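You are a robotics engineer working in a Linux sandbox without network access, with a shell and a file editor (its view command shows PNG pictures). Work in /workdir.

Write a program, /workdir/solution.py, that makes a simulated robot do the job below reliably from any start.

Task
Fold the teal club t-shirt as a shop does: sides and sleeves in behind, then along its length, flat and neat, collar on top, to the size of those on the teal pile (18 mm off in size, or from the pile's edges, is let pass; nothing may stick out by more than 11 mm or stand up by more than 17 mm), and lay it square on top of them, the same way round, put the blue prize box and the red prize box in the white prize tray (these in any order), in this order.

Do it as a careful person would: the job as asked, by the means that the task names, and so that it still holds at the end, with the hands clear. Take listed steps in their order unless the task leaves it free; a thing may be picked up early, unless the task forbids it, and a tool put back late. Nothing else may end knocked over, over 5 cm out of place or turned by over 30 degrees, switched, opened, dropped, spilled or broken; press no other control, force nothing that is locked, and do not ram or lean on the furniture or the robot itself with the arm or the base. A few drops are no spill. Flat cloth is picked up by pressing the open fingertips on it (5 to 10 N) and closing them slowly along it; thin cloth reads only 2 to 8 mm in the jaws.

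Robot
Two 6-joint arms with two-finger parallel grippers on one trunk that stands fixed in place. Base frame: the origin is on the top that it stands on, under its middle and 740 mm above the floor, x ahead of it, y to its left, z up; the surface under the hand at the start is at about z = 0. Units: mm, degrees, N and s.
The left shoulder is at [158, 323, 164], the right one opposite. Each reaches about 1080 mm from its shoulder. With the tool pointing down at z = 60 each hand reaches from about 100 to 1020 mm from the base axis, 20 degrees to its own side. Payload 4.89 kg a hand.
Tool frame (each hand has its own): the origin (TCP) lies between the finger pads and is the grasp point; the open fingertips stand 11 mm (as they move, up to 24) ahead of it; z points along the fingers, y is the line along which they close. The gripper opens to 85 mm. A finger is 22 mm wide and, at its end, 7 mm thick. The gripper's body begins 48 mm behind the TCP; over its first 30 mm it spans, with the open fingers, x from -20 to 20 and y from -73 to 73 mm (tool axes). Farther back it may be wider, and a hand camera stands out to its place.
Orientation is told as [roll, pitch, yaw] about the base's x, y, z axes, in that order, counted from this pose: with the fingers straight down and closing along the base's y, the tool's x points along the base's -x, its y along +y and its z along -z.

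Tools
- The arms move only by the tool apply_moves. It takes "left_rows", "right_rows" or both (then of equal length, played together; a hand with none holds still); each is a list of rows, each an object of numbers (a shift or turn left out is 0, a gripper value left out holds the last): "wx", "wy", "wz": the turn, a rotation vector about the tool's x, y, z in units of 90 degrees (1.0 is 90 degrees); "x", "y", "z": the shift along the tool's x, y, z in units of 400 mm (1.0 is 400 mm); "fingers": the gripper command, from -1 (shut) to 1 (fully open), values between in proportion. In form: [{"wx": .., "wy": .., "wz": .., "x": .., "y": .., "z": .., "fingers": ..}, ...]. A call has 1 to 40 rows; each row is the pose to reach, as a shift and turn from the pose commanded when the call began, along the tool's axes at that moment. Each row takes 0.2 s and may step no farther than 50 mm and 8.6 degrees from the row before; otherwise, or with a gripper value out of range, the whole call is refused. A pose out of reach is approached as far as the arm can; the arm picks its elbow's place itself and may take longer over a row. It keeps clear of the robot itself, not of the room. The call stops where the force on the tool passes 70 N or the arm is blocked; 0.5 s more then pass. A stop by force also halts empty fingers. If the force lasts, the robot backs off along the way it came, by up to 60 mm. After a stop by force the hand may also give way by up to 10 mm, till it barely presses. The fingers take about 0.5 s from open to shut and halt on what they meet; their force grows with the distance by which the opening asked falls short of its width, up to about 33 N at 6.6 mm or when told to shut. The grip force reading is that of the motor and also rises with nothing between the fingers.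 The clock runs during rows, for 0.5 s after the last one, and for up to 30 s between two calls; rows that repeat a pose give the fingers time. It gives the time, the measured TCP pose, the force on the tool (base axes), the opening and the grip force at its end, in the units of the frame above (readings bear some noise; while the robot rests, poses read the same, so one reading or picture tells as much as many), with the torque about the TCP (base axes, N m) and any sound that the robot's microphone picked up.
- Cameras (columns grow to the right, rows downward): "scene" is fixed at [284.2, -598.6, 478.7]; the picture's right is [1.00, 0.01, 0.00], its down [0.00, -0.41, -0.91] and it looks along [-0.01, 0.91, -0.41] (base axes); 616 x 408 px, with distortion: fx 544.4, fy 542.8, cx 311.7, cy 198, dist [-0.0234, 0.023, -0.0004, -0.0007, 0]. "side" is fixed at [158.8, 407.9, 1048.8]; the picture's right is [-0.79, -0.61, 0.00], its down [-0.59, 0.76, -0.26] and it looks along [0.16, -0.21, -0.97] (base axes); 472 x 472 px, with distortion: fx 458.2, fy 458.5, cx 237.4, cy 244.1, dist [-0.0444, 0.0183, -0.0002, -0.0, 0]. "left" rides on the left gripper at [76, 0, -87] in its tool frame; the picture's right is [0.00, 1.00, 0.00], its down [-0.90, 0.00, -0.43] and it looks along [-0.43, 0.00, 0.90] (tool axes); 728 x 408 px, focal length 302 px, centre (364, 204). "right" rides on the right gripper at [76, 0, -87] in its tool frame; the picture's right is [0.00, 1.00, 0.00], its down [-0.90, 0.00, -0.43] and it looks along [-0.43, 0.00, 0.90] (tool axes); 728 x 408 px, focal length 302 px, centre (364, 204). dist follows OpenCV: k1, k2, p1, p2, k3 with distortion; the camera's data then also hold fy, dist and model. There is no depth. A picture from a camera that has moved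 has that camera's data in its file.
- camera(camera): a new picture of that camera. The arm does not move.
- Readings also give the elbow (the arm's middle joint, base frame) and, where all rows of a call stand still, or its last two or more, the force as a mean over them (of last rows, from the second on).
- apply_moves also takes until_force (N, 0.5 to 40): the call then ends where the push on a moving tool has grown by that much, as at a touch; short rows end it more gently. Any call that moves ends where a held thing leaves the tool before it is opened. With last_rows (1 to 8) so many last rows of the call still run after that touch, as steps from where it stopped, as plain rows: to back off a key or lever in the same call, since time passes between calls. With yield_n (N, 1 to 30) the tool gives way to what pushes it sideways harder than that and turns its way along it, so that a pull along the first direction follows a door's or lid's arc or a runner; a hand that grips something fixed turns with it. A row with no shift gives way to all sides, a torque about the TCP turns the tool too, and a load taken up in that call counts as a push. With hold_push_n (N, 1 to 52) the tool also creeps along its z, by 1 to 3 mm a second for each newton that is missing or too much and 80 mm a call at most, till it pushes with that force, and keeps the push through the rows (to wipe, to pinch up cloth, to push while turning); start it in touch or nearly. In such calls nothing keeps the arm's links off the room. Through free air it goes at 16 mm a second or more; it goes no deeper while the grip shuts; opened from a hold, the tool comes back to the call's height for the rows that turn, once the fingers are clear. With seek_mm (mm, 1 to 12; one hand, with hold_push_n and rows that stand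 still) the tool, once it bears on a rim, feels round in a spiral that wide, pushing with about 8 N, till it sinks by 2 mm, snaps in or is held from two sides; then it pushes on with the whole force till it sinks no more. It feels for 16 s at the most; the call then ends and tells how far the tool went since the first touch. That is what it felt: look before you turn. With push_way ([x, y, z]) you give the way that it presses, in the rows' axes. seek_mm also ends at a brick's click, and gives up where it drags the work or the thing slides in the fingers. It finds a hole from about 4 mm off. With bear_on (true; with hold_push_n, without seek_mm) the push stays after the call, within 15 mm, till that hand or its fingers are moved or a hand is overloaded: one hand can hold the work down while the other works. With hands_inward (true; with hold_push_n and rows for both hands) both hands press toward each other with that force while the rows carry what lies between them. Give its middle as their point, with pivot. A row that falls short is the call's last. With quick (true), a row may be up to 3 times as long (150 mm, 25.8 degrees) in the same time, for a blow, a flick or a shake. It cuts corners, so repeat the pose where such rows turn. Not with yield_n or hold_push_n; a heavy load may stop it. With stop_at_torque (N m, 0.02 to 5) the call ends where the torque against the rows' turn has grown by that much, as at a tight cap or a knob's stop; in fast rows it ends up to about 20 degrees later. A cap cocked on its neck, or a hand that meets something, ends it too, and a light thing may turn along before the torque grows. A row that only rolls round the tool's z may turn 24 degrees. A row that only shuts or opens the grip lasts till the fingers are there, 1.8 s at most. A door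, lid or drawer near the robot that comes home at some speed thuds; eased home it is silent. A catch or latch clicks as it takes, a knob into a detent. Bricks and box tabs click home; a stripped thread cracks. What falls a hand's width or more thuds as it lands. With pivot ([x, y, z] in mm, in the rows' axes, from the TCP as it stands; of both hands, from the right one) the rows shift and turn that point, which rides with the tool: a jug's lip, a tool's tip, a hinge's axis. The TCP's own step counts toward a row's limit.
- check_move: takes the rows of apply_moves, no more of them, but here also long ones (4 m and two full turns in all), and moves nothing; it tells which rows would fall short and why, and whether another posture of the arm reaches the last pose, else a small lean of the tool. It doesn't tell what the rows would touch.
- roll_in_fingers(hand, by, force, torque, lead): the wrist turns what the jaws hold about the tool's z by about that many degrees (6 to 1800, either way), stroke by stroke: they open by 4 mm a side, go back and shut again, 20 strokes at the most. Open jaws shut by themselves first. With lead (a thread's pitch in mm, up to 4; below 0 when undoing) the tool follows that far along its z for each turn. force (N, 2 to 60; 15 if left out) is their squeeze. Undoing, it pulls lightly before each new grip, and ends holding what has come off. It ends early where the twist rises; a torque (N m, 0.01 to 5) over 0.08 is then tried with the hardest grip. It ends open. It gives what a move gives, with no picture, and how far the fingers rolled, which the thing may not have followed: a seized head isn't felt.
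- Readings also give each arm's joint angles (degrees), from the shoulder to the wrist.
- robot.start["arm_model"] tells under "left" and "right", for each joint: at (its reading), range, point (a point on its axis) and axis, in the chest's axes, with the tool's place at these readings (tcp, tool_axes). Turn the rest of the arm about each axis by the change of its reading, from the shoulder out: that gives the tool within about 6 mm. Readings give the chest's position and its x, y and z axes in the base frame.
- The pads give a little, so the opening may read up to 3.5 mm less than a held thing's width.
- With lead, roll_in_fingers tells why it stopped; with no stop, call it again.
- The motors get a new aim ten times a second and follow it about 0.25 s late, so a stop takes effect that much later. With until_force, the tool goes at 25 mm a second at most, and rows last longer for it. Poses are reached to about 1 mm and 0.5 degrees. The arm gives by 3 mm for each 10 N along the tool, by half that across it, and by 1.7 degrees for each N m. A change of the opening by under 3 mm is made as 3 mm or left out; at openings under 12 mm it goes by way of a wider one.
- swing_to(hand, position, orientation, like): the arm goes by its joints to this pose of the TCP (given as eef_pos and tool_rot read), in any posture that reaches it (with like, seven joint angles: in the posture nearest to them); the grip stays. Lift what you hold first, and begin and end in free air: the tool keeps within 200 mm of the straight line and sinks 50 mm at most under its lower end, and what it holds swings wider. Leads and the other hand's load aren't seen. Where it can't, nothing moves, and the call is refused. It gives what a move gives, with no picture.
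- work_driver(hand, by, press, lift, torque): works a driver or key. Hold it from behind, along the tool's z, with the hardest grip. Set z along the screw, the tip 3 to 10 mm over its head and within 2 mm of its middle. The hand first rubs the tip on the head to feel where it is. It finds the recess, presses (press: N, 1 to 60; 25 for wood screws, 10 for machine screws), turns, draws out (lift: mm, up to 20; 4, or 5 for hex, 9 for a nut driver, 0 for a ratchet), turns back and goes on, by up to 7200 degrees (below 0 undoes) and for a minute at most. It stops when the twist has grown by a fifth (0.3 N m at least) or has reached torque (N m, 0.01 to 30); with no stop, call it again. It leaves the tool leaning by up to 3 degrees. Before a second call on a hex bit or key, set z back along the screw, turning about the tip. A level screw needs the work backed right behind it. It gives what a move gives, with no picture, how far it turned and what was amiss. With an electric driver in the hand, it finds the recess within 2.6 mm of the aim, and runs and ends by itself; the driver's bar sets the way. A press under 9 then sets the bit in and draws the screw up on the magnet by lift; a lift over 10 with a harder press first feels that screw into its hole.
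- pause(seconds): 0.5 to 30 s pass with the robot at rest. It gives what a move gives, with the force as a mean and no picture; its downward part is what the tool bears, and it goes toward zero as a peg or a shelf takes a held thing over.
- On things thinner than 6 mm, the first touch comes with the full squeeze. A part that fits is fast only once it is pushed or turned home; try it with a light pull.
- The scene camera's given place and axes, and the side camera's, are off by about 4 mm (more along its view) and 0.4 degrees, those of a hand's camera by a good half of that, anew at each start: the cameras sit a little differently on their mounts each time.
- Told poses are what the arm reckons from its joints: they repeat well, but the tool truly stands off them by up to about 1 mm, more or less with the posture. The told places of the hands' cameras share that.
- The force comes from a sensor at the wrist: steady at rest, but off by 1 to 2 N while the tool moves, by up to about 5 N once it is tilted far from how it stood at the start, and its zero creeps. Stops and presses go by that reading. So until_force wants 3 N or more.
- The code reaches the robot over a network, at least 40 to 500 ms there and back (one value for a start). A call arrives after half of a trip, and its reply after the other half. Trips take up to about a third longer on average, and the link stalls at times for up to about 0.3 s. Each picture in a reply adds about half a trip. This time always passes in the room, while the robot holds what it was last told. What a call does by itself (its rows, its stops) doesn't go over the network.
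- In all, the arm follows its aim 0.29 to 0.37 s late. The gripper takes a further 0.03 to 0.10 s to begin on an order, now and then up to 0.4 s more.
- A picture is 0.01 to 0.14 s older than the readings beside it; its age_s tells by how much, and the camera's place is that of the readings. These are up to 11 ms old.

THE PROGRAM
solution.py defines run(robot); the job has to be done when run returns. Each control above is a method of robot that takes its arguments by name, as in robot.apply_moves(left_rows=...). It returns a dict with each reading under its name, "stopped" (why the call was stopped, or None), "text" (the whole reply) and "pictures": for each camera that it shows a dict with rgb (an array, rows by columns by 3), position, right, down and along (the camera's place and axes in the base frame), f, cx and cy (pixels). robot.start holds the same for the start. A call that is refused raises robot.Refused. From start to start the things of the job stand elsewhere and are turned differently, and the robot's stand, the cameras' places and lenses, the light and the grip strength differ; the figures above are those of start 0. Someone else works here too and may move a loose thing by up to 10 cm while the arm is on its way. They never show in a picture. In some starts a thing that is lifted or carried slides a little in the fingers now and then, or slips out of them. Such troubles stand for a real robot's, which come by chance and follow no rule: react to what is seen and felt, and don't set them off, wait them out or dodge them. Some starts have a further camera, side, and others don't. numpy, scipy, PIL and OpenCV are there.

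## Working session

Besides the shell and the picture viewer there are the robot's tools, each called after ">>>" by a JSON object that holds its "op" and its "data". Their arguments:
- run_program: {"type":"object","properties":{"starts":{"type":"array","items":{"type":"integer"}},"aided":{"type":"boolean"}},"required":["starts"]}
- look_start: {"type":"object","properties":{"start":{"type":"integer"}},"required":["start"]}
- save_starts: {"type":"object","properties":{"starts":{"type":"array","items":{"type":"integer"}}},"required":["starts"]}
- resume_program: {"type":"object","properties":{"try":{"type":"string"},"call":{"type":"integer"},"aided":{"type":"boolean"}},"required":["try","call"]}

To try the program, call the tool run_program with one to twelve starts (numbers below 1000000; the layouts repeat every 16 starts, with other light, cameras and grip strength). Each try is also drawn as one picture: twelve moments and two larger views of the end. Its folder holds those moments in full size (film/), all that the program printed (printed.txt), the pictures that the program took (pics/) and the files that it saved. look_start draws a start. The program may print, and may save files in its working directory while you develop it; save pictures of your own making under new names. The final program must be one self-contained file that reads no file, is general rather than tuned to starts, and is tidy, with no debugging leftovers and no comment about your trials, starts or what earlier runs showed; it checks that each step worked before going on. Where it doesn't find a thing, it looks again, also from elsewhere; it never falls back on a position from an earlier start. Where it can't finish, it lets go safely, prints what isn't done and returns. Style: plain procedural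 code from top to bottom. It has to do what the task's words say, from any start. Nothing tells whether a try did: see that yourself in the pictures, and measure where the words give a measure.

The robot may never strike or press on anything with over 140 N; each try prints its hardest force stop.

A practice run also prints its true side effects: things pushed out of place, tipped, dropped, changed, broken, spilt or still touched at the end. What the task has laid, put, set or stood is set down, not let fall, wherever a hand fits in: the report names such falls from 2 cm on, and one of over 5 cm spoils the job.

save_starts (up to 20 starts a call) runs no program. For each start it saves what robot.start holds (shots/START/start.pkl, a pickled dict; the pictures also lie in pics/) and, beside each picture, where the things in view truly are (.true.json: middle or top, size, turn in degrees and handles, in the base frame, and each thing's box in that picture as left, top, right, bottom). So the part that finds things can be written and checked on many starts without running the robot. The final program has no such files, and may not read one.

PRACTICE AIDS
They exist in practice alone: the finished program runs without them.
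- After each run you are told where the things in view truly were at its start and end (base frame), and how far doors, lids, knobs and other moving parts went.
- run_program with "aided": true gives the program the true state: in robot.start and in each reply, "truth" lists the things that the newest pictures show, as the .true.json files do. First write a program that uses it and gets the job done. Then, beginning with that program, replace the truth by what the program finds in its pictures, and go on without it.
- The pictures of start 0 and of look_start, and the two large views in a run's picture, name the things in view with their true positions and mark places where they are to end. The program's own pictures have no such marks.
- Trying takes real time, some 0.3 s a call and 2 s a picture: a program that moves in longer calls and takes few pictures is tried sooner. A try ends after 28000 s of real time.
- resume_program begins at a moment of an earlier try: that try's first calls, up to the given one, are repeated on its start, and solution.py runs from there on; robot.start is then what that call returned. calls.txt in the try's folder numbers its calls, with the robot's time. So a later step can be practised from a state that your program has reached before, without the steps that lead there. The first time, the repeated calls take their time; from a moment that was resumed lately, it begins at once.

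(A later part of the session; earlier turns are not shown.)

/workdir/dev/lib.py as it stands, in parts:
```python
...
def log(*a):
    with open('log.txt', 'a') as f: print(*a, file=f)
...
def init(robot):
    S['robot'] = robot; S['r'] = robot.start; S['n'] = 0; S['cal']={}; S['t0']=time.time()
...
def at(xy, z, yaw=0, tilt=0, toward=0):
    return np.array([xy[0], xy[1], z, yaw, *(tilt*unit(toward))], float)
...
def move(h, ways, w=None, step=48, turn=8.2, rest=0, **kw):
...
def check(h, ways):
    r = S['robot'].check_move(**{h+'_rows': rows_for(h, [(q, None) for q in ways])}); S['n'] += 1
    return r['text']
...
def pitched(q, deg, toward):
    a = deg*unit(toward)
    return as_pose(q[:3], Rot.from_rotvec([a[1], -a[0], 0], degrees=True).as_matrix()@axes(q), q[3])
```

```bash
cd /workdir; cat dev/vis.py; cat dev/act.py; cat dev/e5.py; cat dev/mk.sh dev/tile.py
```

```text
FINGERS = [np.array([[0, 408], [0, 400], [60, 325], [150, 305], [215, 255], [228, 241], [258, 241], [265, 275], [238, 375], [275, 408]]),]
FINGERS.append(np.c_[728-FINGERS[0][:, 0], FINGERS[0][:, 1]]+[-8, 0])
FINGERS.append(np.array([[270, 408], [280, 376], [440, 376], [450, 408]]))
def mounted(pic, e):
    B = np.array([pic['right'], pic['down'], pic['along']]).T
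    C = B @ Rot.from_rotvec(e[3:6], degrees=True).as_matrix()
    return dict(pic, position=pic['position']+B@e[:3], right=C[:, 0], down=C[:, 1], along=C[:, 2])
def onplane(pic, uv, z):
    d = np.outer((uv[:, 0]-pic['cx'])/pic['f'], pic['right'])+np.outer((uv[:, 1]-pic['cy'])/pic['f'], pic['down'])+pic['along']
    return (pic['position']+d*((z-pic['position'][2])/d[:, 2])[:, None])[:, :2]
def plan(pic, centre, half, z):
    g = np.arange(-half, half+1.0); X, Y = np.meshgrid(g+centre[0], g+centre[1])
    u, v = project(pic, np.dstack([X, Y, np.full_like(X, z)])); u = u.astype('f4'); v = v.astype('f4')
    free = np.zeros(pic['rgb'].shape[:2], 'u1'); free[2:-2, 2:-2] = 1
    if 'dist' not in pic:
        for poly in FINGERS: cv2.fillPoly(free, [poly], 0)
        free = cv2.erode(free, np.ones((7, 7), 'u1'))
    return cv2.remap(pic['rgb'].astype('f4'), u, v, cv2.INTER_LINEAR), cv2.remap(free, u, v, cv2.INTER_NEAREST) > 0
def outline(pic, centre, z=3, half=450):
    im, seen = plan(pic, centre, half, z); im = cv2.GaussianBlur(im, (0, 0), 1.2)
    r, g, b = im[..., 0], im[..., 1], im[..., 2]
    m = ((g > r) & seen).astype('u1')
    m = cv2.morphologyEx(m, cv2.MORPH_OPEN, np.ones((3, 3), 'u1'))
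    cs = cv2.findContours(m, cv2.RETR_EXTERNAL, cv2.CHAIN_APPROX_NONE)[0]
    cs = [c for c in cs if cv2.contourArea(c) > 5000]
    if not cs: return None
    c = max(cs, key=lambda c: cv2.pointPolygonTest(c, (half, half), True))[:, 0]
    ok = cv2.erode(seen.astype('u1'), np.ones((9, 9), 'u1'), borderValue=0)[c[:, 1], c[:, 0]] > 0
    return c-half+np.asarray(centre, float), ok
def normals(p, k=5):
    t = np.roll(p, -k, 0)-np.roll(p, k, 0); t /= np.linalg.norm(t, axis=1)[:, None]+1e-9
    return np.c_[-t[:, 1], t[:, 0]]
def calibrate(pics, centre, z=3):
    views = []
    for pic in pics:
        p, ok = outline(pic, centre, z); n = normals(p)
        uv = np.c_[project(pic, np.c_[p, np.full(len(p), z)])]
        views.append((pic, uv[ok], n[ok], np.linalg.norm(np.c_[p, np.full(len(p), z)][ok]-pic['position'], axis=1)/pic['f']))
    def points(e): return [onplane(mounted(pic, e), uv, z)+n*(e[6]*s)[:, None] for pic, uv, n, s in views]
    e = np.zeros(7); spread = np.array([2.5]*3+[0.25]*3+[0.5])
    for reach in (20, 8, 4, 3):
        P = points(e); pairs = []
        for a in range(len(P)):
            tree = cKDTree(P[a])
            for b in range(a+1, len(P)):
                j = np.arange(0, len(P[b]), 6); d, i = tree.query(P[b][j])
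                k = (d < reach) & ((views[a][2][i]*views[b][2][j]).sum(1) > 0.9)
                pairs.append((a, b, i[k], j[k]))
        def miss(e):
            P = points(e)
            return np.concatenate([((P[a][i]-P[b][j])*views[a][2][i]).sum(1)/4 for a, b, i, j in pairs]+[e/spread])
        e = least_squares(miss, e).x
    return e, np.std(miss(e)[:-7])*4
def cross(a, b): return a[0]*b[1]-a[1]*b[0]
def perp(u): return np.array([-u[1], u[0]])
def angle(u): return np.degrees(np.arctan2(u[1], u[0]))
def fit_line(p):
    c = p.mean(0); u = np.linalg.svd(p-c, full_matrices=False)[2][0]
    return c, u*np.sign(u@(p[-1]-p[0]))
def meet(l, m): return l[0]+l[1]*cross(m[0]-l[0], m[1])/cross(l[1], m[1])
def corner(p, i, near=8, far=45):
    """corner of the closed outline p around index i; returns point and the two edge directions leaving it"""
    n = len(p); l = fit_line(p[np.arange(i+near, i+far) % n]); m = fit_line(p[np.arange(i-near, i-far, -1) % n])
    if abs(cross(l[1], m[1])) < 0.3: return p[i], l[1], m[1]
    return meet(l, m), l[1], m[1]
def overview(name, c=None, z=3):
    c = S['c'] if c is None else c
    move('left', at(c+[-20, 0], 520, 0, 15, 180), 85, rest=2)
    pic = mounted(snap('left', name), S['cal']['left']); log(name, truth())
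    cv2.imwrite(name+'_top.png', topview(pic, 100, 760, 320, 960, z=z)[:, :, ::-1])
    S['pic'] = pic
    return outline(pic, c, z)[0]
def survey(c):
    S['c'] = c; pics = []
    for n, q in (('B', at(c+[20, 0], 520, 160, 15, -20)), ('A', at(c+[-20, 0], 520, 0, 15, 180))):
        move('left', q, 85, rest=2); pics.append(snap('left', n))
    e, sd = calibrate(pics, c); S['cal']['left'] = e; log('cal', e, sd)
    return outline(mounted(pics[-1], e), c)[0]
def hem_corner(p, u, s):
    i = np.argmax(p@(-0.6*u+s*perp(u))-1e3*(p@u > (p@u).min()+150))
    c, d1, d2 = corner(p, i)
    return (c, d1, d2) if d1@u > d2@u else (c, d2, d1)      # corner, along seam, along hem
def cuff(p, u, s):
    i = np.argmax(p@(0.15*u+s*perp(u))-1e3*(p@u < (p@u).min()+230))
    c, d1, d2 = corner(p, i, 8, 70)
    return (c, d1, d2) if d1@u < d2@u else (c, d2, d1)      # upper corner, along cuff, along top
def frame(p):
    u = np.array([1.0, 0]); l = hem_corner(p, u, 1)[0]; r = hem_corner(p, u, -1)[0]; o = (l+r)/2
    u = (cuff(p, u, 1)[0]+cuff(p, u, -1)[0])/2-o; u /= np.linalg.norm(u)
    return o, u
def pinch(h, xy, yaw, w=22, force=7, z=26, tilt=0, toward=0):
    ok = move(h, [at(xy, 80, yaw, tilt, toward), at(xy, z+5, yaw, tilt, toward)], w)
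    q = pose(h)
    ws = [w]*4+list(np.arange(w-5, 11.9, -5))+[0]*3
    r = send(h, [(q, x) for x in ws], hold_push_n=force)
    return r[h+'_width']
def arc(a, b, hgt, n=12):
    out = []
    for s in np.linspace(0, 1, n+1)[1:]:
        q = a+(b-a)*(1-np.cos(np.pi*s))/2; q[2] += hgt*np.sin(np.pi*s); out.append(q)
    return out
def release(h, w=24, wipe=None):
    q = pose(h); z = axes(q)[:, 2]; send(h, [(q, w)]*2)
    a = q.copy()
    if wipe is None: a[:3] -= z*25
    else: a[:3] += wipe
    b = a.copy(); b[2] += 60
    move(h, [a, b], w, step=20)
def wrap(a, near=0, per=180): return near+(a-near+per/2) % per-per/2
def run(robot):
    init(robot); k=startno()//16; t0=time.time()
    p=survey(np.array(truth(r=robot.start)['centre'][:2])); o,u=frame(p); v=perp(u); Y=angle(u); log('frame',o,Y)
    P=lambda a,b:o+a*u+b*v
    def sleeve(p,s,al,d,hgt):
        c,e1,e2=cuff(p,u,s); n=perp(e1)*np.sign(perp(e1)@e2)
        g=c+e1*117*(1-al)+n*9; yaw=wrap(angle(e1),Y)
        q=np.array([281,219])+al*np.array([101,59])-9*np.array([-0.5,0.866])
        log('cuff',c,yaw,pinch('left',g,yaw))
        move('left',arc(pose('left'),at(P(q[0]+d,s*(215-q[1])),28,Y-s*30,50,Y+s*90),hgt),step=30)
        release('left')
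    def hem(p,s,a,hgt,tilt=0,toward=0,d=0,ex=0):
        c,e1,e2=hem_corner(p,u,s); n=perp(e1)*np.sign(perp(e1)@e2)
        g=c+e1*a+n*9; yaw=wrap(angle(e1),Y)
        log('hem',c,yaw,pinch('left',g,yaw))
        move('left',arc(pose('left'),at(P(a+d,s*(215-170-ex)),32,Y,tilt,toward),hgt,10),step=30)
        snap('left','hold%d'%S['n'])
        release('left',wipe=np.r_[-s*v*35,0])
    if k==0: sleeve(p,1,0.5,25,95); p=overview('l1'); hem(p,1,14,45); overview('l2')
    if k==1: sleeve(p,1,0.65,25,100); p=overview('l1'); hem(p,1,60,45,15,90); overview('l2')
    if k==2: hem(p,1,14,50); p=overview('l1'); sleeve(p,1,0.5,0,95); overview('l2')
    if k==3: hem(p,1,90,50,20,90); p=overview('l1'); sleeve(p,1,0.6,0,95); overview('l2')
    print('real',time.time()-t0)
#!/bin/bash
cat /workdir/dev/lib.py "$@" > /workdir/solution.py
#!/usr/bin/env python3
import sys, cv2, numpy as np, glob, os
# tile.py run cols scale names...   (run may be a glob such as 003_start1)
runs=sorted(glob.glob('/workdir/runs/%s'%sys.argv[1]) or glob.glob('/workdir/runs/%s*'%sys.argv[1]), key=lambda s:(s.split('_start')[0], int(''.join(c for c in s.split('_start')[1].split('_')[0] if c.isdigit()))))
cols=int(sys.argv[2]); sc=float(sys.argv[3])
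ims=[]
for run in runs:
  for n in sys.argv[4:]:
    for f in sorted(glob.glob(f'{run}/{n}.png')):
        im=cv2.imread(f); im=cv2.resize(im,None,fx=sc,fy=sc,interpolation=cv2.INTER_AREA if sc<1 else cv2.INTER_CUBIC)
        if os.environ.get('G'): im=(255*(im/255.)**float(os.environ['G'])).astype('u1')
        cv2.putText(im,run.split('_start')[1]+' '+os.path.basename(f)[:-4],(4,16),0,0.55,(0,255,255),1); ims.append(im)
H=max(i.shape[0] for i in ims); W=max(i.shape[1] for i in ims)
ims=[cv2.copyMakeBorder(i,0,H-i.shape[0],0,W-i.shape[1],cv2.BORDER_CONSTANT) for i in ims]
while len(ims)%cols: ims.append(ims[0]*0)
cv2.imwrite('/workdir/v/t.png',np.vstack([np.hstack(ims[k:k+cols]) for k in range(0,len(ims),cols)]))
```

View /workdir/start0/pics/000_scene.png

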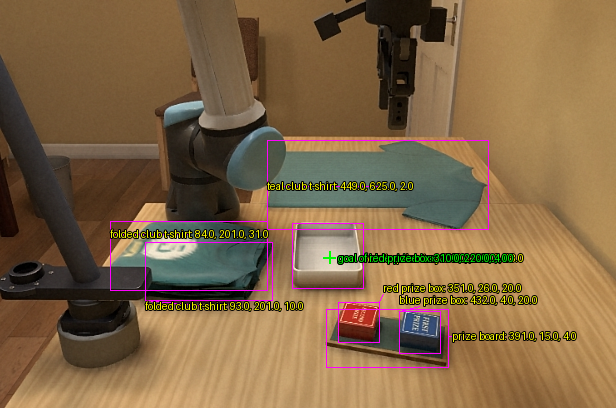

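View /workdir/start0/pics/000_side.png

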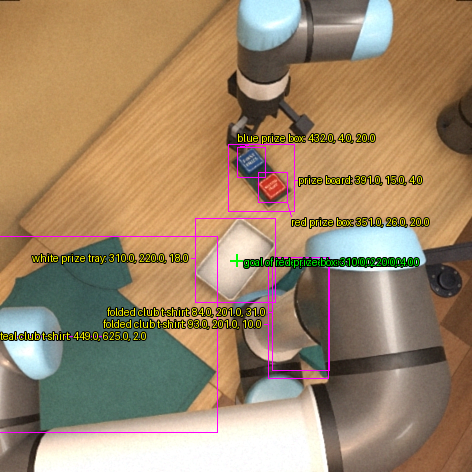

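```bash
cd /workdir; ls runs; ls runs/007*32*; cat dev/kin.py; cat shots/0/pics/*scene*.true.json | head -150
```

```text
002_start0
003_start0
003_start16
003_start32
003_start48
004_start0
004_start112
004_start16
004_start32
004_start48
004_start64
004_start80
004_start96
005_start0
005_start12
005_start5
005_start7
006_start0
006_start12
006_start5
006_start7
007_start0
007_start16
007_start32
007_start48
008_start16
009_start7
A.pkl
A.png
B.pkl
B.png
calls.txt
film
film.png
hold7.pkl
hold7.png
l1.pkl
l1.png
l1_top.png
l2.pkl
l2.png
l2_top.png
log.txt
pics
printed.txt
solution.py
import numpy as np, pickle
from scipy.spatial.transform import Rotation as Rot
from scipy.optimize import least_squares
st=pickle.load(open('/workdir/shots/0/start.pkl','rb')); M=st['arm_model']; CH=np.array([0,0,164.])
def fk(h,q,pts=False):
    m=M[h]; R=np.eye(3); t=np.zeros(3); out=[]
    for i in range(7):
        a=np.array(m['axis'][i],float); p=np.array(m['point'][i],float)
        out.append(R@p+t+CH)
        if np.linalg.norm(a)<0.5: continue
        Ri=Rot.from_rotvec(a/np.linalg.norm(a)*np.radians(q[i]-m['at'][i])).as_matrix()
        t=t+R@(p-Ri@p); R=R@Ri
    P=R@np.array(m['tcp'])+t+CH; A=R@np.array(m['tool_axes']).T
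    return (P,A,out) if pts else (P,A)
def ik(h,p,R,q0=None):
    m=M[h]; q0=np.array(m['at'] if q0 is None else q0,float); idx=[0,1,3,4,5,6]
    def f(x):
        q=q0.copy(); q[idx]=x; P,A=fk(h,q)
        return np.r_[P-p, 300*Rot.from_matrix(A@R.T).as_rotvec()]
    s=least_squares(f,q0[idx]); q=q0.copy(); q[idx]=s.x
    ok=all(m['range'][i][0]<=q[i]<=m['range'][i][1] for i in idx) and s.cost<1
    return q,ok
{"time_s": 0.0, "things": [{"name": "teal club t-shirt", "centre": [449.0, 625.0, 2.0], "corners": [[189.0, 807.0, 3.0], [189.0, 443.0, 2.0], [576.0, 350.0, 3.0], [576.0, 900.0, 3.0]], "top_z": 7.0, "own_corners": [[189.0, 443.0, 2.0], [189.0, 807.0, 3.0], [576.0, 900.0, 3.0], [576.0, 350.0, 3.0]], "lies_open": 1.0, "neck": [673.0, 625.0, 2.0], "box": [267, 140, 488, 229]}, {"name": "blue prize box", "centre": [432.0, 4.0, 20.0], "size": [50.0, 50.0, 24.0], "yaw": -105.0, "tilt": 0, "foot_top_z": [8.0, 32.0], "box": [399, 311, 440, 353]}, {"name": "prize tray", "top": [310.0, 220.0, 4.0], "size": [164.0, 104.0], "yaw": -90.0}, {"name": "red prize box", "centre": [351.0, 26.0, 20.0], "size": [50.0, 50.0, 24.0], "yaw": -105.0, "tilt": 0, "foot_top_z": [8.0, 32.0], "box": [338, 302, 379, 342]}, {"name": "prize board", "centre": [391.0, 15.0, 4.0], "size": [80.0, 160.0, 8.0], "yaw": -105.0, "tilt": 0, "foot_top_z": [0.0, 8.0], "box": [326, 309, 448, 367]}, {"name": "white prize tray", "centre": [310.0, 220.0, 18.0], "size": [170.0, 110.0, 35.0], "yaw": -90.0, "tilt": 0, "foot_top_z": [0.0, 35.0], "box": [292, 223, 363, 288]}, {"name": "folded club t-shirt", "centre": [84.0, 201.0, 31.0], "size": [215.0, 244.0, 21.0], "yaw": -93.0, "tilt": 0, "foot_top_z": [21.0, 41.0], "box": [110, 221, 267, 290]}, {"name": "folded club t-shirt", "centre": [93.0, 201.0, 10.0], "size":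 [215.0, 244.0, 21.0], "yaw": -96.0, "tilt": 0, "foot_top_z": [-2.0, 22.0], "box": [145, 242, 272, 300]}]}
```

```bash
cd /workdir/dev; G=0.7 ./tile.py '007_start32' 2 1 'l?_top'; cat ../runs/007_start32/log.txt | cut -c1-330; cat ../runs/007_start32/printed.txt
```

```text
[1] t=5.3 l q=[468.5, 624.7, 520.1, 159.9, 14.4, -5.3] F=[-0.2, 0.2, -1.0] w=85.2 g=0.1 
[3] t=11.0 l q=[429.2, 624.9, 520.1, 0.0, -15.2, -0.1] F=[-0.2, -0.6, -0.9] w=85.2 g=0.1 
cal [ 1.46016953e+00  1.73584711e+00  1.48250535e-01 -1.33635635e-01
  1.02689462e-01  1.18981961e-03 -1.46019201e-02] 0.439928717217871
frame [191.32548477 625.97935078] -0.10506540036369238
[5] t=15.1 l q=[204.3, 797.3, 32.6, -0.2, 0.0, 0.0] F=[0.3, -0.1, -0.3] w=22.0 g=0.0 
[6] t=23.0 l q=[204.6, 797.4, 26.6, -0.2, -0.1, 0.1] F=[-0.1, -1.0, 5.4] w=4.0 g=10.8 
hem [190.65096953 804.95870156] -0.40814055430034557 4.0
[7] t=25.9 l q=[204.9, 671.7, 31.1, -0.2, -0.1, 0.3] F=[1.0, 0.1, 5.1] w=3.2 g=8.9 
[9] t=28.8 l q=[205.2, 672.1, 31.7, -0.2, -0.1, 0.3] F=[0.2, -0.1, 0.0] w=24.4 g=0.1 
[10] t=30.7 l q=[204.3, 635.1, 88.5, -0.1, 0.1, 0.1] F=[0.3, -0.3, -0.5] w=24.4 g=0.1 
[11] t=34.3 l q=[428.8, 624.8, 519.8, -0.0, -15.1, 0.1] F=[-0.6, 0.3, -0.7] w=85.2 g=0.0 
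l1 {'name': 'teal club t-shirt', 'centre': [440.0, 615.0, 4.0], 'corners': [[184.0, 452.0, 2.0], [558.0, 347.0, 3.0], [681.0, 688.0, 2.0], [185.0, 708.0, 12.0]], 'top_z': 26.0, 'own_corners': [[184.0, 452.0, 2.0], [198.0, 636.0, 16.0], [523.0, 876.0, 2.0], [568.0, 354.0, 2.0]], 'lies_open': 0.89, 'neck': [665.0, 629.0, 2.0]}
[13] t=38.4 l q=[482.5, 830.8, 31.2, 46.4, 0.1, -0.4] F=[0.0, -0.4, -0.1] w=22.4 g=0.2 
[14] t=46.1 l q=[482.7, 831.6, 26.6, 46.4, 0.3, 0.1] F=[-0.5, -1.1, 7.6] w=4.0 g=8.6 
cuff [514.81590057 880.63396424] 46.615701334448005 4.0
[15] t=50.6 l q=[527.0, 599.0, 26.9, -30.2, -0.2, 49.8] F=[-2.2, -1.6, 2.5] w=3.2 g=5.9 
[16] t=52.1 l q=[526.9, 599.0, 27.6, -30.0, -0.3, 50.0] F=[-2.9, -1.4, 3.2] w=25.2 g=0.1 
[17] t=54.0 l q=[527.4, 579.7, 101.7, -30.0, -0.2, 49.5] F=[-1.3, -1.6, 0.3] w=24.4 g=0.0 
[18] t=57.4 l q=[429.6, 625.3, 520.5, -0.2, -14.9, 0.2] F=[-0.3, -0.8, -0.8] w=85.2 g=0.0 
l2 {'name': 'teal club t-shirt', 'centre': [443.0, 595.0, 4.0], 'corners': [[185.0, 705.0, 13.0], [183.0, 450.0, 2.0], [571.0, 356.0, 2.0], [643.0, 738.0, 9.0]], 'top_z': 23.0, 'own_corners': [[183.0, 450.0, 2.0], [202.0, 635.0, 19.0], [568.0, 582.0, 15.0], [571.0, 356.0, 2.0]], 'lies_open': 0.78, 'neck': [662.0, 628.0, 2.0]}
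real 991.5028743743896
```

View /workdir/v/t.png

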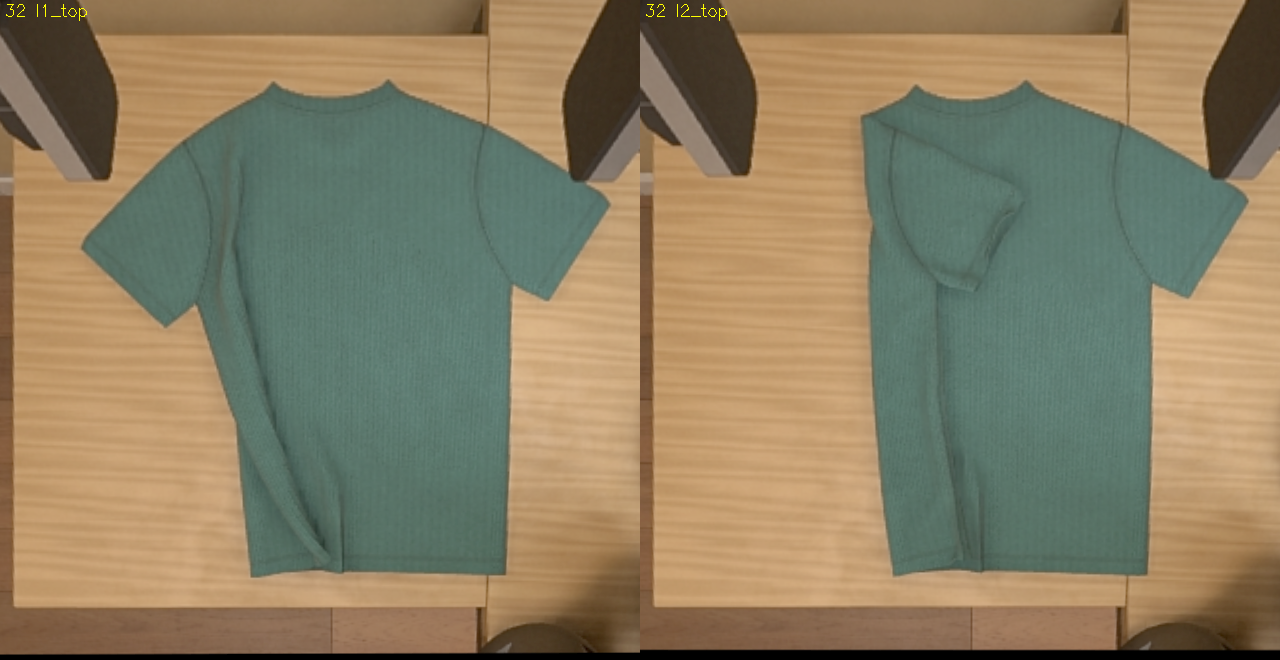

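```bash
cd /workdir/dev; cat > e8.py <<'EOF'
def run(robot):
    init(robot)
    move('left', at((330,560),200,180), 22)
    for xy in ((153,492),(158,488),(181,471),(200,490),(153,610),(205,455)):
        for tow in (180,200):
            for t in (10,20,25,30,35,40,45):
                q=at(xy,26,180,t,tow); a=q.copy(); a[2]=90
                log(xy,tow,t,check('left',[at((330,560),150,180,t,tow),a,q])[:260].replace('\n',' '))
    move('left', at((330,620),200,90), 22)
    for xy in ((150,625),(150,665),(200,625)):
        for t,tow in ((0,0),(10,180),(20,180),(30,180),(10,-90),(20,-90)):
            log('hem',xy,t,tow,check('left',[at(xy,26,90,t,tow)])[:260].replace('\n',' '))
    move('right', at((450,-250),300,0))
    move('left', [at((430,600),340,90),at((430,400),340,0),at((330,200),340,-90)], 0)
    for side in (0,5,10,15,20):
        ways=[pitched(at((x,201),z,-90,side,90),p,0) for x,z,p in ((240,310,0),(200,290,0),(150,260,5),(100,215,15),(60,170,30),(20,120,45),(-38,62,60),(-38,62,70),(-70,70,70))]
        log('lay',side,check('left',ways)[:700].replace('\n',' '))
        ways=[pitched(at((x,201),z,-90,side,90),p,0) for x,z,p in ((240,310,0),(200,290,0),(150,260,0),(100,215,0),(60,170,0),(20,120,0),(-38,70,0))]
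        log('lay0',side,check('left',ways)[:700].replace('\n',' '))
EOF
./mk.sh vis.py act.py e8.py
```

```text
(no output)
```

>>> {"op": "run_program", "data": {"starts": [7], "aided": true}}

```text
start 7: the program ran to its end; ended at 43 s after 118 calls; force stops 0; side effects: none; picture: runs/010_start7/film.png
truly, at the start (base frame, mm): teal club t-shirt middle [403.0, 659.0, 2.0], its own corners (two of the hem, then the upper outer ends) [[139.0, 483.0, 2.0], [148.0, 847.0, 3.0], [537.0, 930.0, 3.0], [523.0, 381.0, 3.0]], the middle of its top edge [627.0, 653.0, 2.0], 100% lying open; blue prize box middle [344.0, 56.0, 20.0], turned -62.0 degrees; prize tray top [260.0, 220.0, 4.0], turned -90.0 degrees; red prize box middle [270.0, 16.0, 20.0], turned -62.0 degrees; prize board middle [307.0, 36.0, 4.0], turned -62.0 degrees; white prize tray middle [260.0, 220.0, 18.0], turned -90.0 degrees
truly, at the end (base frame, mm): teal club t-shirt middle [403.0, 659.0, 2.0], its own corners (two of the hem, then the upper outer ends) [[139.0, 483.0, 2.0], [148.0, 847.0, 3.0], [537.0, 930.0, 3.0], [523.0, 381.0, 3.0]], the middle of its top edge [627.0, 653.0, 2.0], 100% lying open; blue prize box middle [344.0, 56.0, 20.0], turned -62.0 degrees; prize tray top [260.0, 220.0, 4.0], turned -90.0 degrees; red prize box middle [270.0, 16.0, 20.0], turned -62.0 degrees; white prize tray middle [260.0, 220.0, 18.0], turned -90.0 degrees; prize board middle [307.0, 36.0, 4.0], turned -62.0 degrees; folded club t-shirt middle [32.0, 177.0, 31.0], turned -87.0 degrees; folded club t-shirt middle [42.0, 183.0, 10.0], turned -90.0 degrees
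```

```bash
cd /workdir; cut -c1-250 runs/010_start7/log.txt | sed 's/every row can be reached.*/OK/' | head -130
```

```text
[1] t=4.8 real=6 l q=[341.3, 567.5, 208.5, 163.7, 0.2, 0.2] F=[-0.1, -0.1, -0.1] w=22.3 g=0.0 
[2] t=6.1 real=8 l q=[330.0, 559.5, 200.3, 179.9, -0.2, -0.1] F=[0.3, 0.6, 0.0] w=22.3 g=0.0 
(153, 492) 180 10 left hand would fall short: row 2, 3 (row 2: the arm would meet the robot's body; short by 62.0 mm and 0.0 degrees; no clear posture reaches the last pose from here; it does with the tool turned by [-21.0, 21.0, 4.0] degrees about t
(153, 492) 180 20 left hand would fall short: row 2, 3 (row 2: the arm would meet the robot's body; short by 33.0 mm and 0.0 degrees; no clear posture reaches the last pose from here; it does with the tool turned by [-10.0, 11.0, 4.0] degrees about t
(153, 492) 180 25 left hand would fall short: row 2, 3 (row 2: the arm would meet the robot's body; short by 19.0 mm and 0.0 degrees; no clear posture reaches the last pose from here; it does with the tool turned by [-14.0, 0.0, 6.0] degrees about th
(153, 492) 180 30 left hand would fall short: row 2, 3 (row 2: the arm would meet the robot's body; short by 5.0 mm and 0.0 degrees; no clear posture reaches the last pose from here; it does with the tool turned by [-13.0, 0.0, 7.0] degrees about the
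(153, 492) 180 35 left hand would fall short: row 2, 3 (row 2: the arm would meet the robot's body; short by 3.0 mm and 0.0 degrees; no clear posture reaches the last pose from here; it does with the tool turned by [-12.0, 0.0, 9.0] degrees about the
(153, 492) 180 40 left hand would fall short: row 2, 3 (row 2: the arm would meet the robot's body; short by 5.0 mm and 0.0 degrees; no clear posture reaches the last pose from here; it does with the tool turned by [-8.0, -11.0, 7.0] degrees about th
(153, 492) 180 45 left hand would fall short: row 2, 3 (row 2: the arm would meet the robot's body; short by 5.0 mm and 0.0 degrees; another posture of the arm reaches the last pose)
(153, 492) 200 10 left hand would fall short: row 2, 3 (row 2: the arm would meet the robot's body; short by 64.0 mm and 0.0 degrees; no clear posture reaches the last pose from here; it does with the tool turned by [-21.0, 21.0, 2.0] degrees about t
(153, 492) 200 20 left hand would fall short: row 2, 3 (row 2: the arm would meet the robot's body; short by 36.0 mm and 0.0 degrees; no clear posture reaches the last pose from here; it does with the tool turned by [-10.0, 11.0, 2.0] degrees about t
(153, 492) 200 25 left hand would fall short: row 2, 3 (row 2: the arm would meet the robot's body; short by 23.0 mm and 0.0 degrees; no clear posture reaches the last pose from here; it does with the tool turned by [-14.0, 0.0, 6.0] degrees about th
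(153, 492) 200 30 left hand would fall short: row 2, 3 (row 2: the arm would meet the robot's body; short by 9.0 mm and 0.0 degrees; no clear posture reaches the last pose from here; it does with the tool turned by [-13.0, 1.0, 7.0] degrees about the
(153, 492) 200 35 left hand would fall short: row 3 (row 3: the arm would meet the robot's body; short by 60.0 mm and 0.0 degrees; another posture of the arm reaches the last pose)
(153, 492) 200 40 left hand would fall short: row 2, 3 (row 2: the arm would meet the robot's body; short by 3.0 mm and 0.0 degrees; another posture of the arm reaches the last pose)
(153, 492) 200 45 left hand would fall short: row 3 (row 3: the arm would meet the robot's body; short by 64.0 mm and 0.0 degrees; another posture of the arm reaches the last pose)
(158, 488) 180 10 left hand would fall short: row 2, 3 (row 2: the arm would meet the robot's body; short by 60.0 mm and 0.0 degrees; no clear posture reaches the last pose from here; it does with the tool turned by [-21.0, 21.0, 4.0] degrees about t
(158, 488) 180 20 left hand would fall short: row 2, 3 (row 2: the arm would meet the robot's body; short by 31.0 mm and 0.0 degrees; no clear posture reaches the last pose from here; it does with the tool turned by [-10.0, 11.0, 4.0] degrees about t
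(158, 488) 180 25 left hand would fall short: row 2, 3 (row 2: the arm would meet the robot's body; short by 17.0 mm and 0.0 degrees; no clear posture reaches the last pose from here; it does with the tool turned by [-14.0, 0.0, 6.0] degrees about th
(158, 488) 180 30 left hand would fall short: row 2, 3 (row 2: the arm would meet the robot's body; short by 3.0 mm and 0.0 degrees; no clear posture reaches the last pose from here; it does with the tool turned by [-13.0, 0.0, 7.0] degrees about the
(158, 488) 180 35 left hand would fall short: row 3 (row 3: the arm would meet the robot's body; short by 63.0 mm and 0.0 degrees; another posture of the arm reaches the last pose)
(158, 488) 180 40 left hand would fall short: row 3 (row 3: the arm would meet the robot's body; short by 61.0 mm and 0.0 degrees; another posture of the arm reaches the last pose)
(158, 488) 180 45 left hand would fall short: row 3 (row 3: the arm would meet the robot's body; short by 61.0 mm and 0.0 degrees; another posture of the arm reaches the last pose)
(158, 488) 200 10 left hand would fall short: row 2, 3 (row 2: the arm would meet the robot's body; short by 61.0 mm and 0.0 degrees; no clear posture reaches the last pose from here; it does with the tool turned by [-21.0, 21.0, 2.0] degrees about t
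(158, 488) 200 20 left hand would fall short: row 2, 3 (row 2: the arm would meet the robot's body; short by 35.0 mm and 0.0 degrees; no clear posture reaches the last pose from here; it does with the tool turned by [-10.0, 11.0, 2.0] degrees about t
(158, 488) 200 25 left hand would fall short: row 2, 3 (row 2: the arm would meet the robot's body; short by 21.0 mm and 0.0 degrees; no clear posture reaches the last pose from here; it does with the tool turned by [-14.0, 0.0, 6.0] degrees about th
(158, 488) 200 30 left hand would fall short: row 2, 3 (row 2: the arm would meet the robot's body; short by 9.0 mm and 0.0 degrees; another posture of the arm reaches the last pose)
(158, 488) 200 35 left hand would fall short: row 3 (row 3: the arm would meet the robot's body; short by 63.0 mm and 0.0 degrees; another posture of the arm reaches the last pose)
(158, 488) 200 40 left hand would fall short: row 3 (row 3: the arm would meet the robot's body; short by 61.0 mm and 0.0 degrees; another posture of the arm reaches the last pose)
(158, 488) 200 45 left hand would fall short: row 3 (row 3: the arm would meet the robot's body; short by 61.0 mm and 0.0 degrees; another posture of the arm reaches the last pose)
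(181, 471) 180 10 left hand would fall short: row 2, 3 (row 2: the arm would meet the robot's body; short by 47.0 mm and 0.0 degrees; no clear posture reaches the last pose from here; it does with the tool turned by [10.0, 11.0, -2.0] degrees about t
(181, 471) 180 20 left hand would fall short: row 2, 3 (row 2: the arm would meet the robot's body; short by 19.0 mm and 0.0 degrees; no clear posture reaches the last pose from here; it does with the tool turned by [14.0, 0.0, -5.0] degrees about th
(181, 471) 180 25 left hand would fall short: row 2, 3 (row 2: the arm would meet the robot's body; short by 6.0 mm and 0.0 degrees; no clear posture reaches the last pose from here; it does with the tool turned by [10.0, -11.0, -4.0] degrees about t
(181, 471) 180 30 every row is in reach
(181, 471) 180 35 every row is in reach
(181, 471) 180 40 every row is in reach
(181, 471) 180 45 left hand would fall short: row 3 (row 3: the arm would meet the robot's body; short by 56.0 mm and 0.0 degrees; another posture of the arm reaches the last pose)
(181, 471) 200 10 left hand would fall short: row 2, 3 (row 2: the arm would meet the robot's body; short by 49.0 mm and 0.0 degrees; no clear posture reaches the last pose from here; it does with the tool turned by [10.0, 11.0, -2.0] degrees about t
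(181, 471) 200 20 left hand would fall short: row 2, 3 (row 2: the arm would meet the robot's body; short by 24.0 mm and 0.0 degrees; no clear posture reaches the last pose from here; it does with the tool turned by [14.0, 0.0, -5.0] degrees about th
(181, 471) 200 25 left hand would fall short: row 2, 3 (row 2: the arm would meet the robot's body; short by 13.0 mm and 0.0 degrees; no clear posture reaches the last pose from here; it does with the tool turned by [-14.0, 0.0, 6.0] degrees about th
(181, 471) 200 30 left hand would fall short: row 3 (row 3: the arm would meet the robot's body; short by 56.0 mm and 0.0 degrees; another posture of the arm reaches the last pose)
(181, 471) 200 35 every row is in reach
(181, 471) 200 40 every row is in reach
(181, 471) 200 45 left hand would fall short: row 3 (row 3: the arm would meet the robot's body; short by 49.0 mm and 0.0 degrees; another posture of the arm reaches the last pose)
(200, 490) 180 10 left hand would fall short: row 2, 3 (row 2: the arm would meet the robot's body; short by 21.0 mm and 0.0 degrees; another posture of the arm reaches the last pose)
(200, 490) 180 20 left hand would fall short: row 3 (row 3: the arm would meet the robot's body; short by 11.0 mm and 0.0 degrees; no clear posture reaches the last pose from here; it does with the tool turned by [10.0, -11.0, -4.0] degrees about the
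(200, 490) 180 25 every row is in reach
(200, 490) 180 30 every row is in reach
(200, 490) 180 35 every row is in reach
(200, 490) 180 40 every row is in reach
(200, 490) 180 45 every row is in reach
(200, 490) 200 10 left hand would fall short: row 2, 3 (row 2: the arm would meet the robot's body; short by 24.0 mm and 0.0 degrees; no clear posture reaches the last pose from here; it does with the tool turned by [15.0, 0.0, -2.0] degrees about th
(200, 490) 200 20 every row is in reach
(200, 490) 200 25 every row is in reach
(200, 490) 200 30 every row is in reach
(200, 490) 200 35 every row is in reach
(200, 490) 200 40 every row is in reach
(200, 490) 200 45 every row is in reach
(153, 610) 180 10 left hand would fall short: row 3 (row 3: the arm would meet the robot's body; short by 24.0 mm and 0.0 degrees; no clear posture reaches the last pose from here; it does with the tool turned by [15.0, 0.0, -3.0] degrees about the b
(153, 610) 180 20 every row is in reach
(153, 610) 180 25 every row is in reach
(153, 610) 180 30 every row is in reach
(153, 610) 180 35 every row is in reach
(153, 610) 180 40 every row is in reach
(153, 610) 180 45 every row is in reach
(153, 610) 200 10 left hand would fall short: row 3 (row 3: the arm would meet the robot's body; short by 7.0 mm and 0.0 degrees; no clear posture reaches the last pose from here; it does with the tool turned by [15.0, 0.0, -2.0] degrees about the ba
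(153, 610) 200 20 every row is in reach
(153, 610) 200 25 every row is in reach
(153, 610) 200 30 every row is in reach
(153, 610) 200 35 every row is in reach
(153, 610) 200 40 every row is in reach
(153, 610) 200 45 every row is in reach
(205, 455) 180 10 left hand would fall short: row 2, 3 (row 2: the arm would meet the robot's body; short by 29.0 mm and 0.0 degrees; no clear posture reaches the last pose from here; it does with the tool turned by [15.0, 0.0, -3.0] degrees about th
(205, 455) 180 20 left hand would fall short: row 3 (row 3: the arm would meet the robot's body; short by 9.0 mm and 0.0 degrees; no clear posture reaches the last pose from here; it does with the tool turned by [10.0, -11.0, -4.0] degrees about the 
(205, 455) 180 25 every row is in reach
(205, 455) 180 30 every row is in reach
(205, 455) 180 35 every row is in reach
(205, 455) 180 40 every row is in reach
(205, 455) 180 45 every row is in reach
(205, 455) 200 10 left hand would fall short: row 2, 3 (row 2: the arm would meet the robot's body; short by 33.0 mm and 0.0 degrees; no clear posture reaches the last pose from here; it does with the tool turned by [15.0, 0.0, -2.0] degrees about th
(205, 455) 200 20 left hand would fall short: row 2, 3 (row 2: the arm would meet the robot's body; short by 8.0 mm and 0.0 degrees; no clear posture reaches the last pose from here; it does with the tool turned by [-14.0, 0.0, 5.0] degrees about the
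(205, 455) 200 25 every row is in reach
(205, 455) 200 30 every row is in reach
(205, 455) 200 35 every row is in reach
(205, 455) 200 40 every row is in reach
(205, 455) 200 45 every row is in reach
[87] t=27.9 real=56 l q=[329.7, 620.1, 200.0, 90.2, 0.1, -0.2] F=[0.1, -0.3, -0.6] w=22.3 g=0.1 
hem (150, 625) 0 0 left hand would fall short: row 1 (row 1: the arm would meet the robot's body; short by 29.0 mm and 0.0 degrees; no clear posture reaches the last pose from here; it does with the tool turned by [-11.0, -11.0, 0.0] degrees about th
hem (150, 625) 10 180 left hand would fall short: row 1 (row 1: the arm would meet the robot's body; short by 12.0 mm and 0.0 degrees; no clear posture reaches the last pose from here; it does with the tool turned by [-10.0, -11.0, 2.0] degrees about
hem (150, 625) 20 180 every row is in reach
hem (150, 625) 30 180 every row is in reach
hem (150, 625) 10 -90 every row is in reach
hem (150, 625) 20 -90 every row is in reach
hem (150, 665) 0 0 every row is in reach
hem (150, 665) 10 180 every row is in reach
hem (150, 665) 20 180 every row is in reach
hem (150, 665) 30 180 every row is in reach
hem (150, 665) 10 -90 every row is in reach
hem (150, 665) 20 -90 every row is in reach
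hem (200, 625) 0 0 every row is in reach
hem (200, 625) 10 180 every row is in reach
hem (200, 625) 20 180 every row is in reach
hem (200, 625) 30 180 every row is in reach
hem (200, 625) 10 -90 every row is in reach
hem (200, 625) 20 -90 every row is in reach
[106] t=34.1 real=69 r q=[449.7, -250.4, 300.1, 0.0, 0.0, 0.2] F=[-0.2, 0.4, -0.7] w=85.2 g=0.0 
[107] t=39.8 real=79 l q=[346.0, 236.5, 340.2, -73.9, 0.2, 0.3] F=[0.2, -0.1, -0.4] w=0.0 g=14.4 
[108] t=41.1 real=81 l q=[330.3, 200.0, 339.9, -89.8, 0.0, -0.3] F=[0.5, 0.0, -0.2] w=0.0 g=14.9 
lay 0 every row is in reach
lay0 0 every row is in reach
lay 5 every row is in reach
lay0 5 every row is in reach
lay 10 every row is in reach
lay0 10 every row is in reach
lay 15 every row is in reach
lay0 15 every row is in reach
lay 20 every row is in reach
lay0 20 every row is in reach
```

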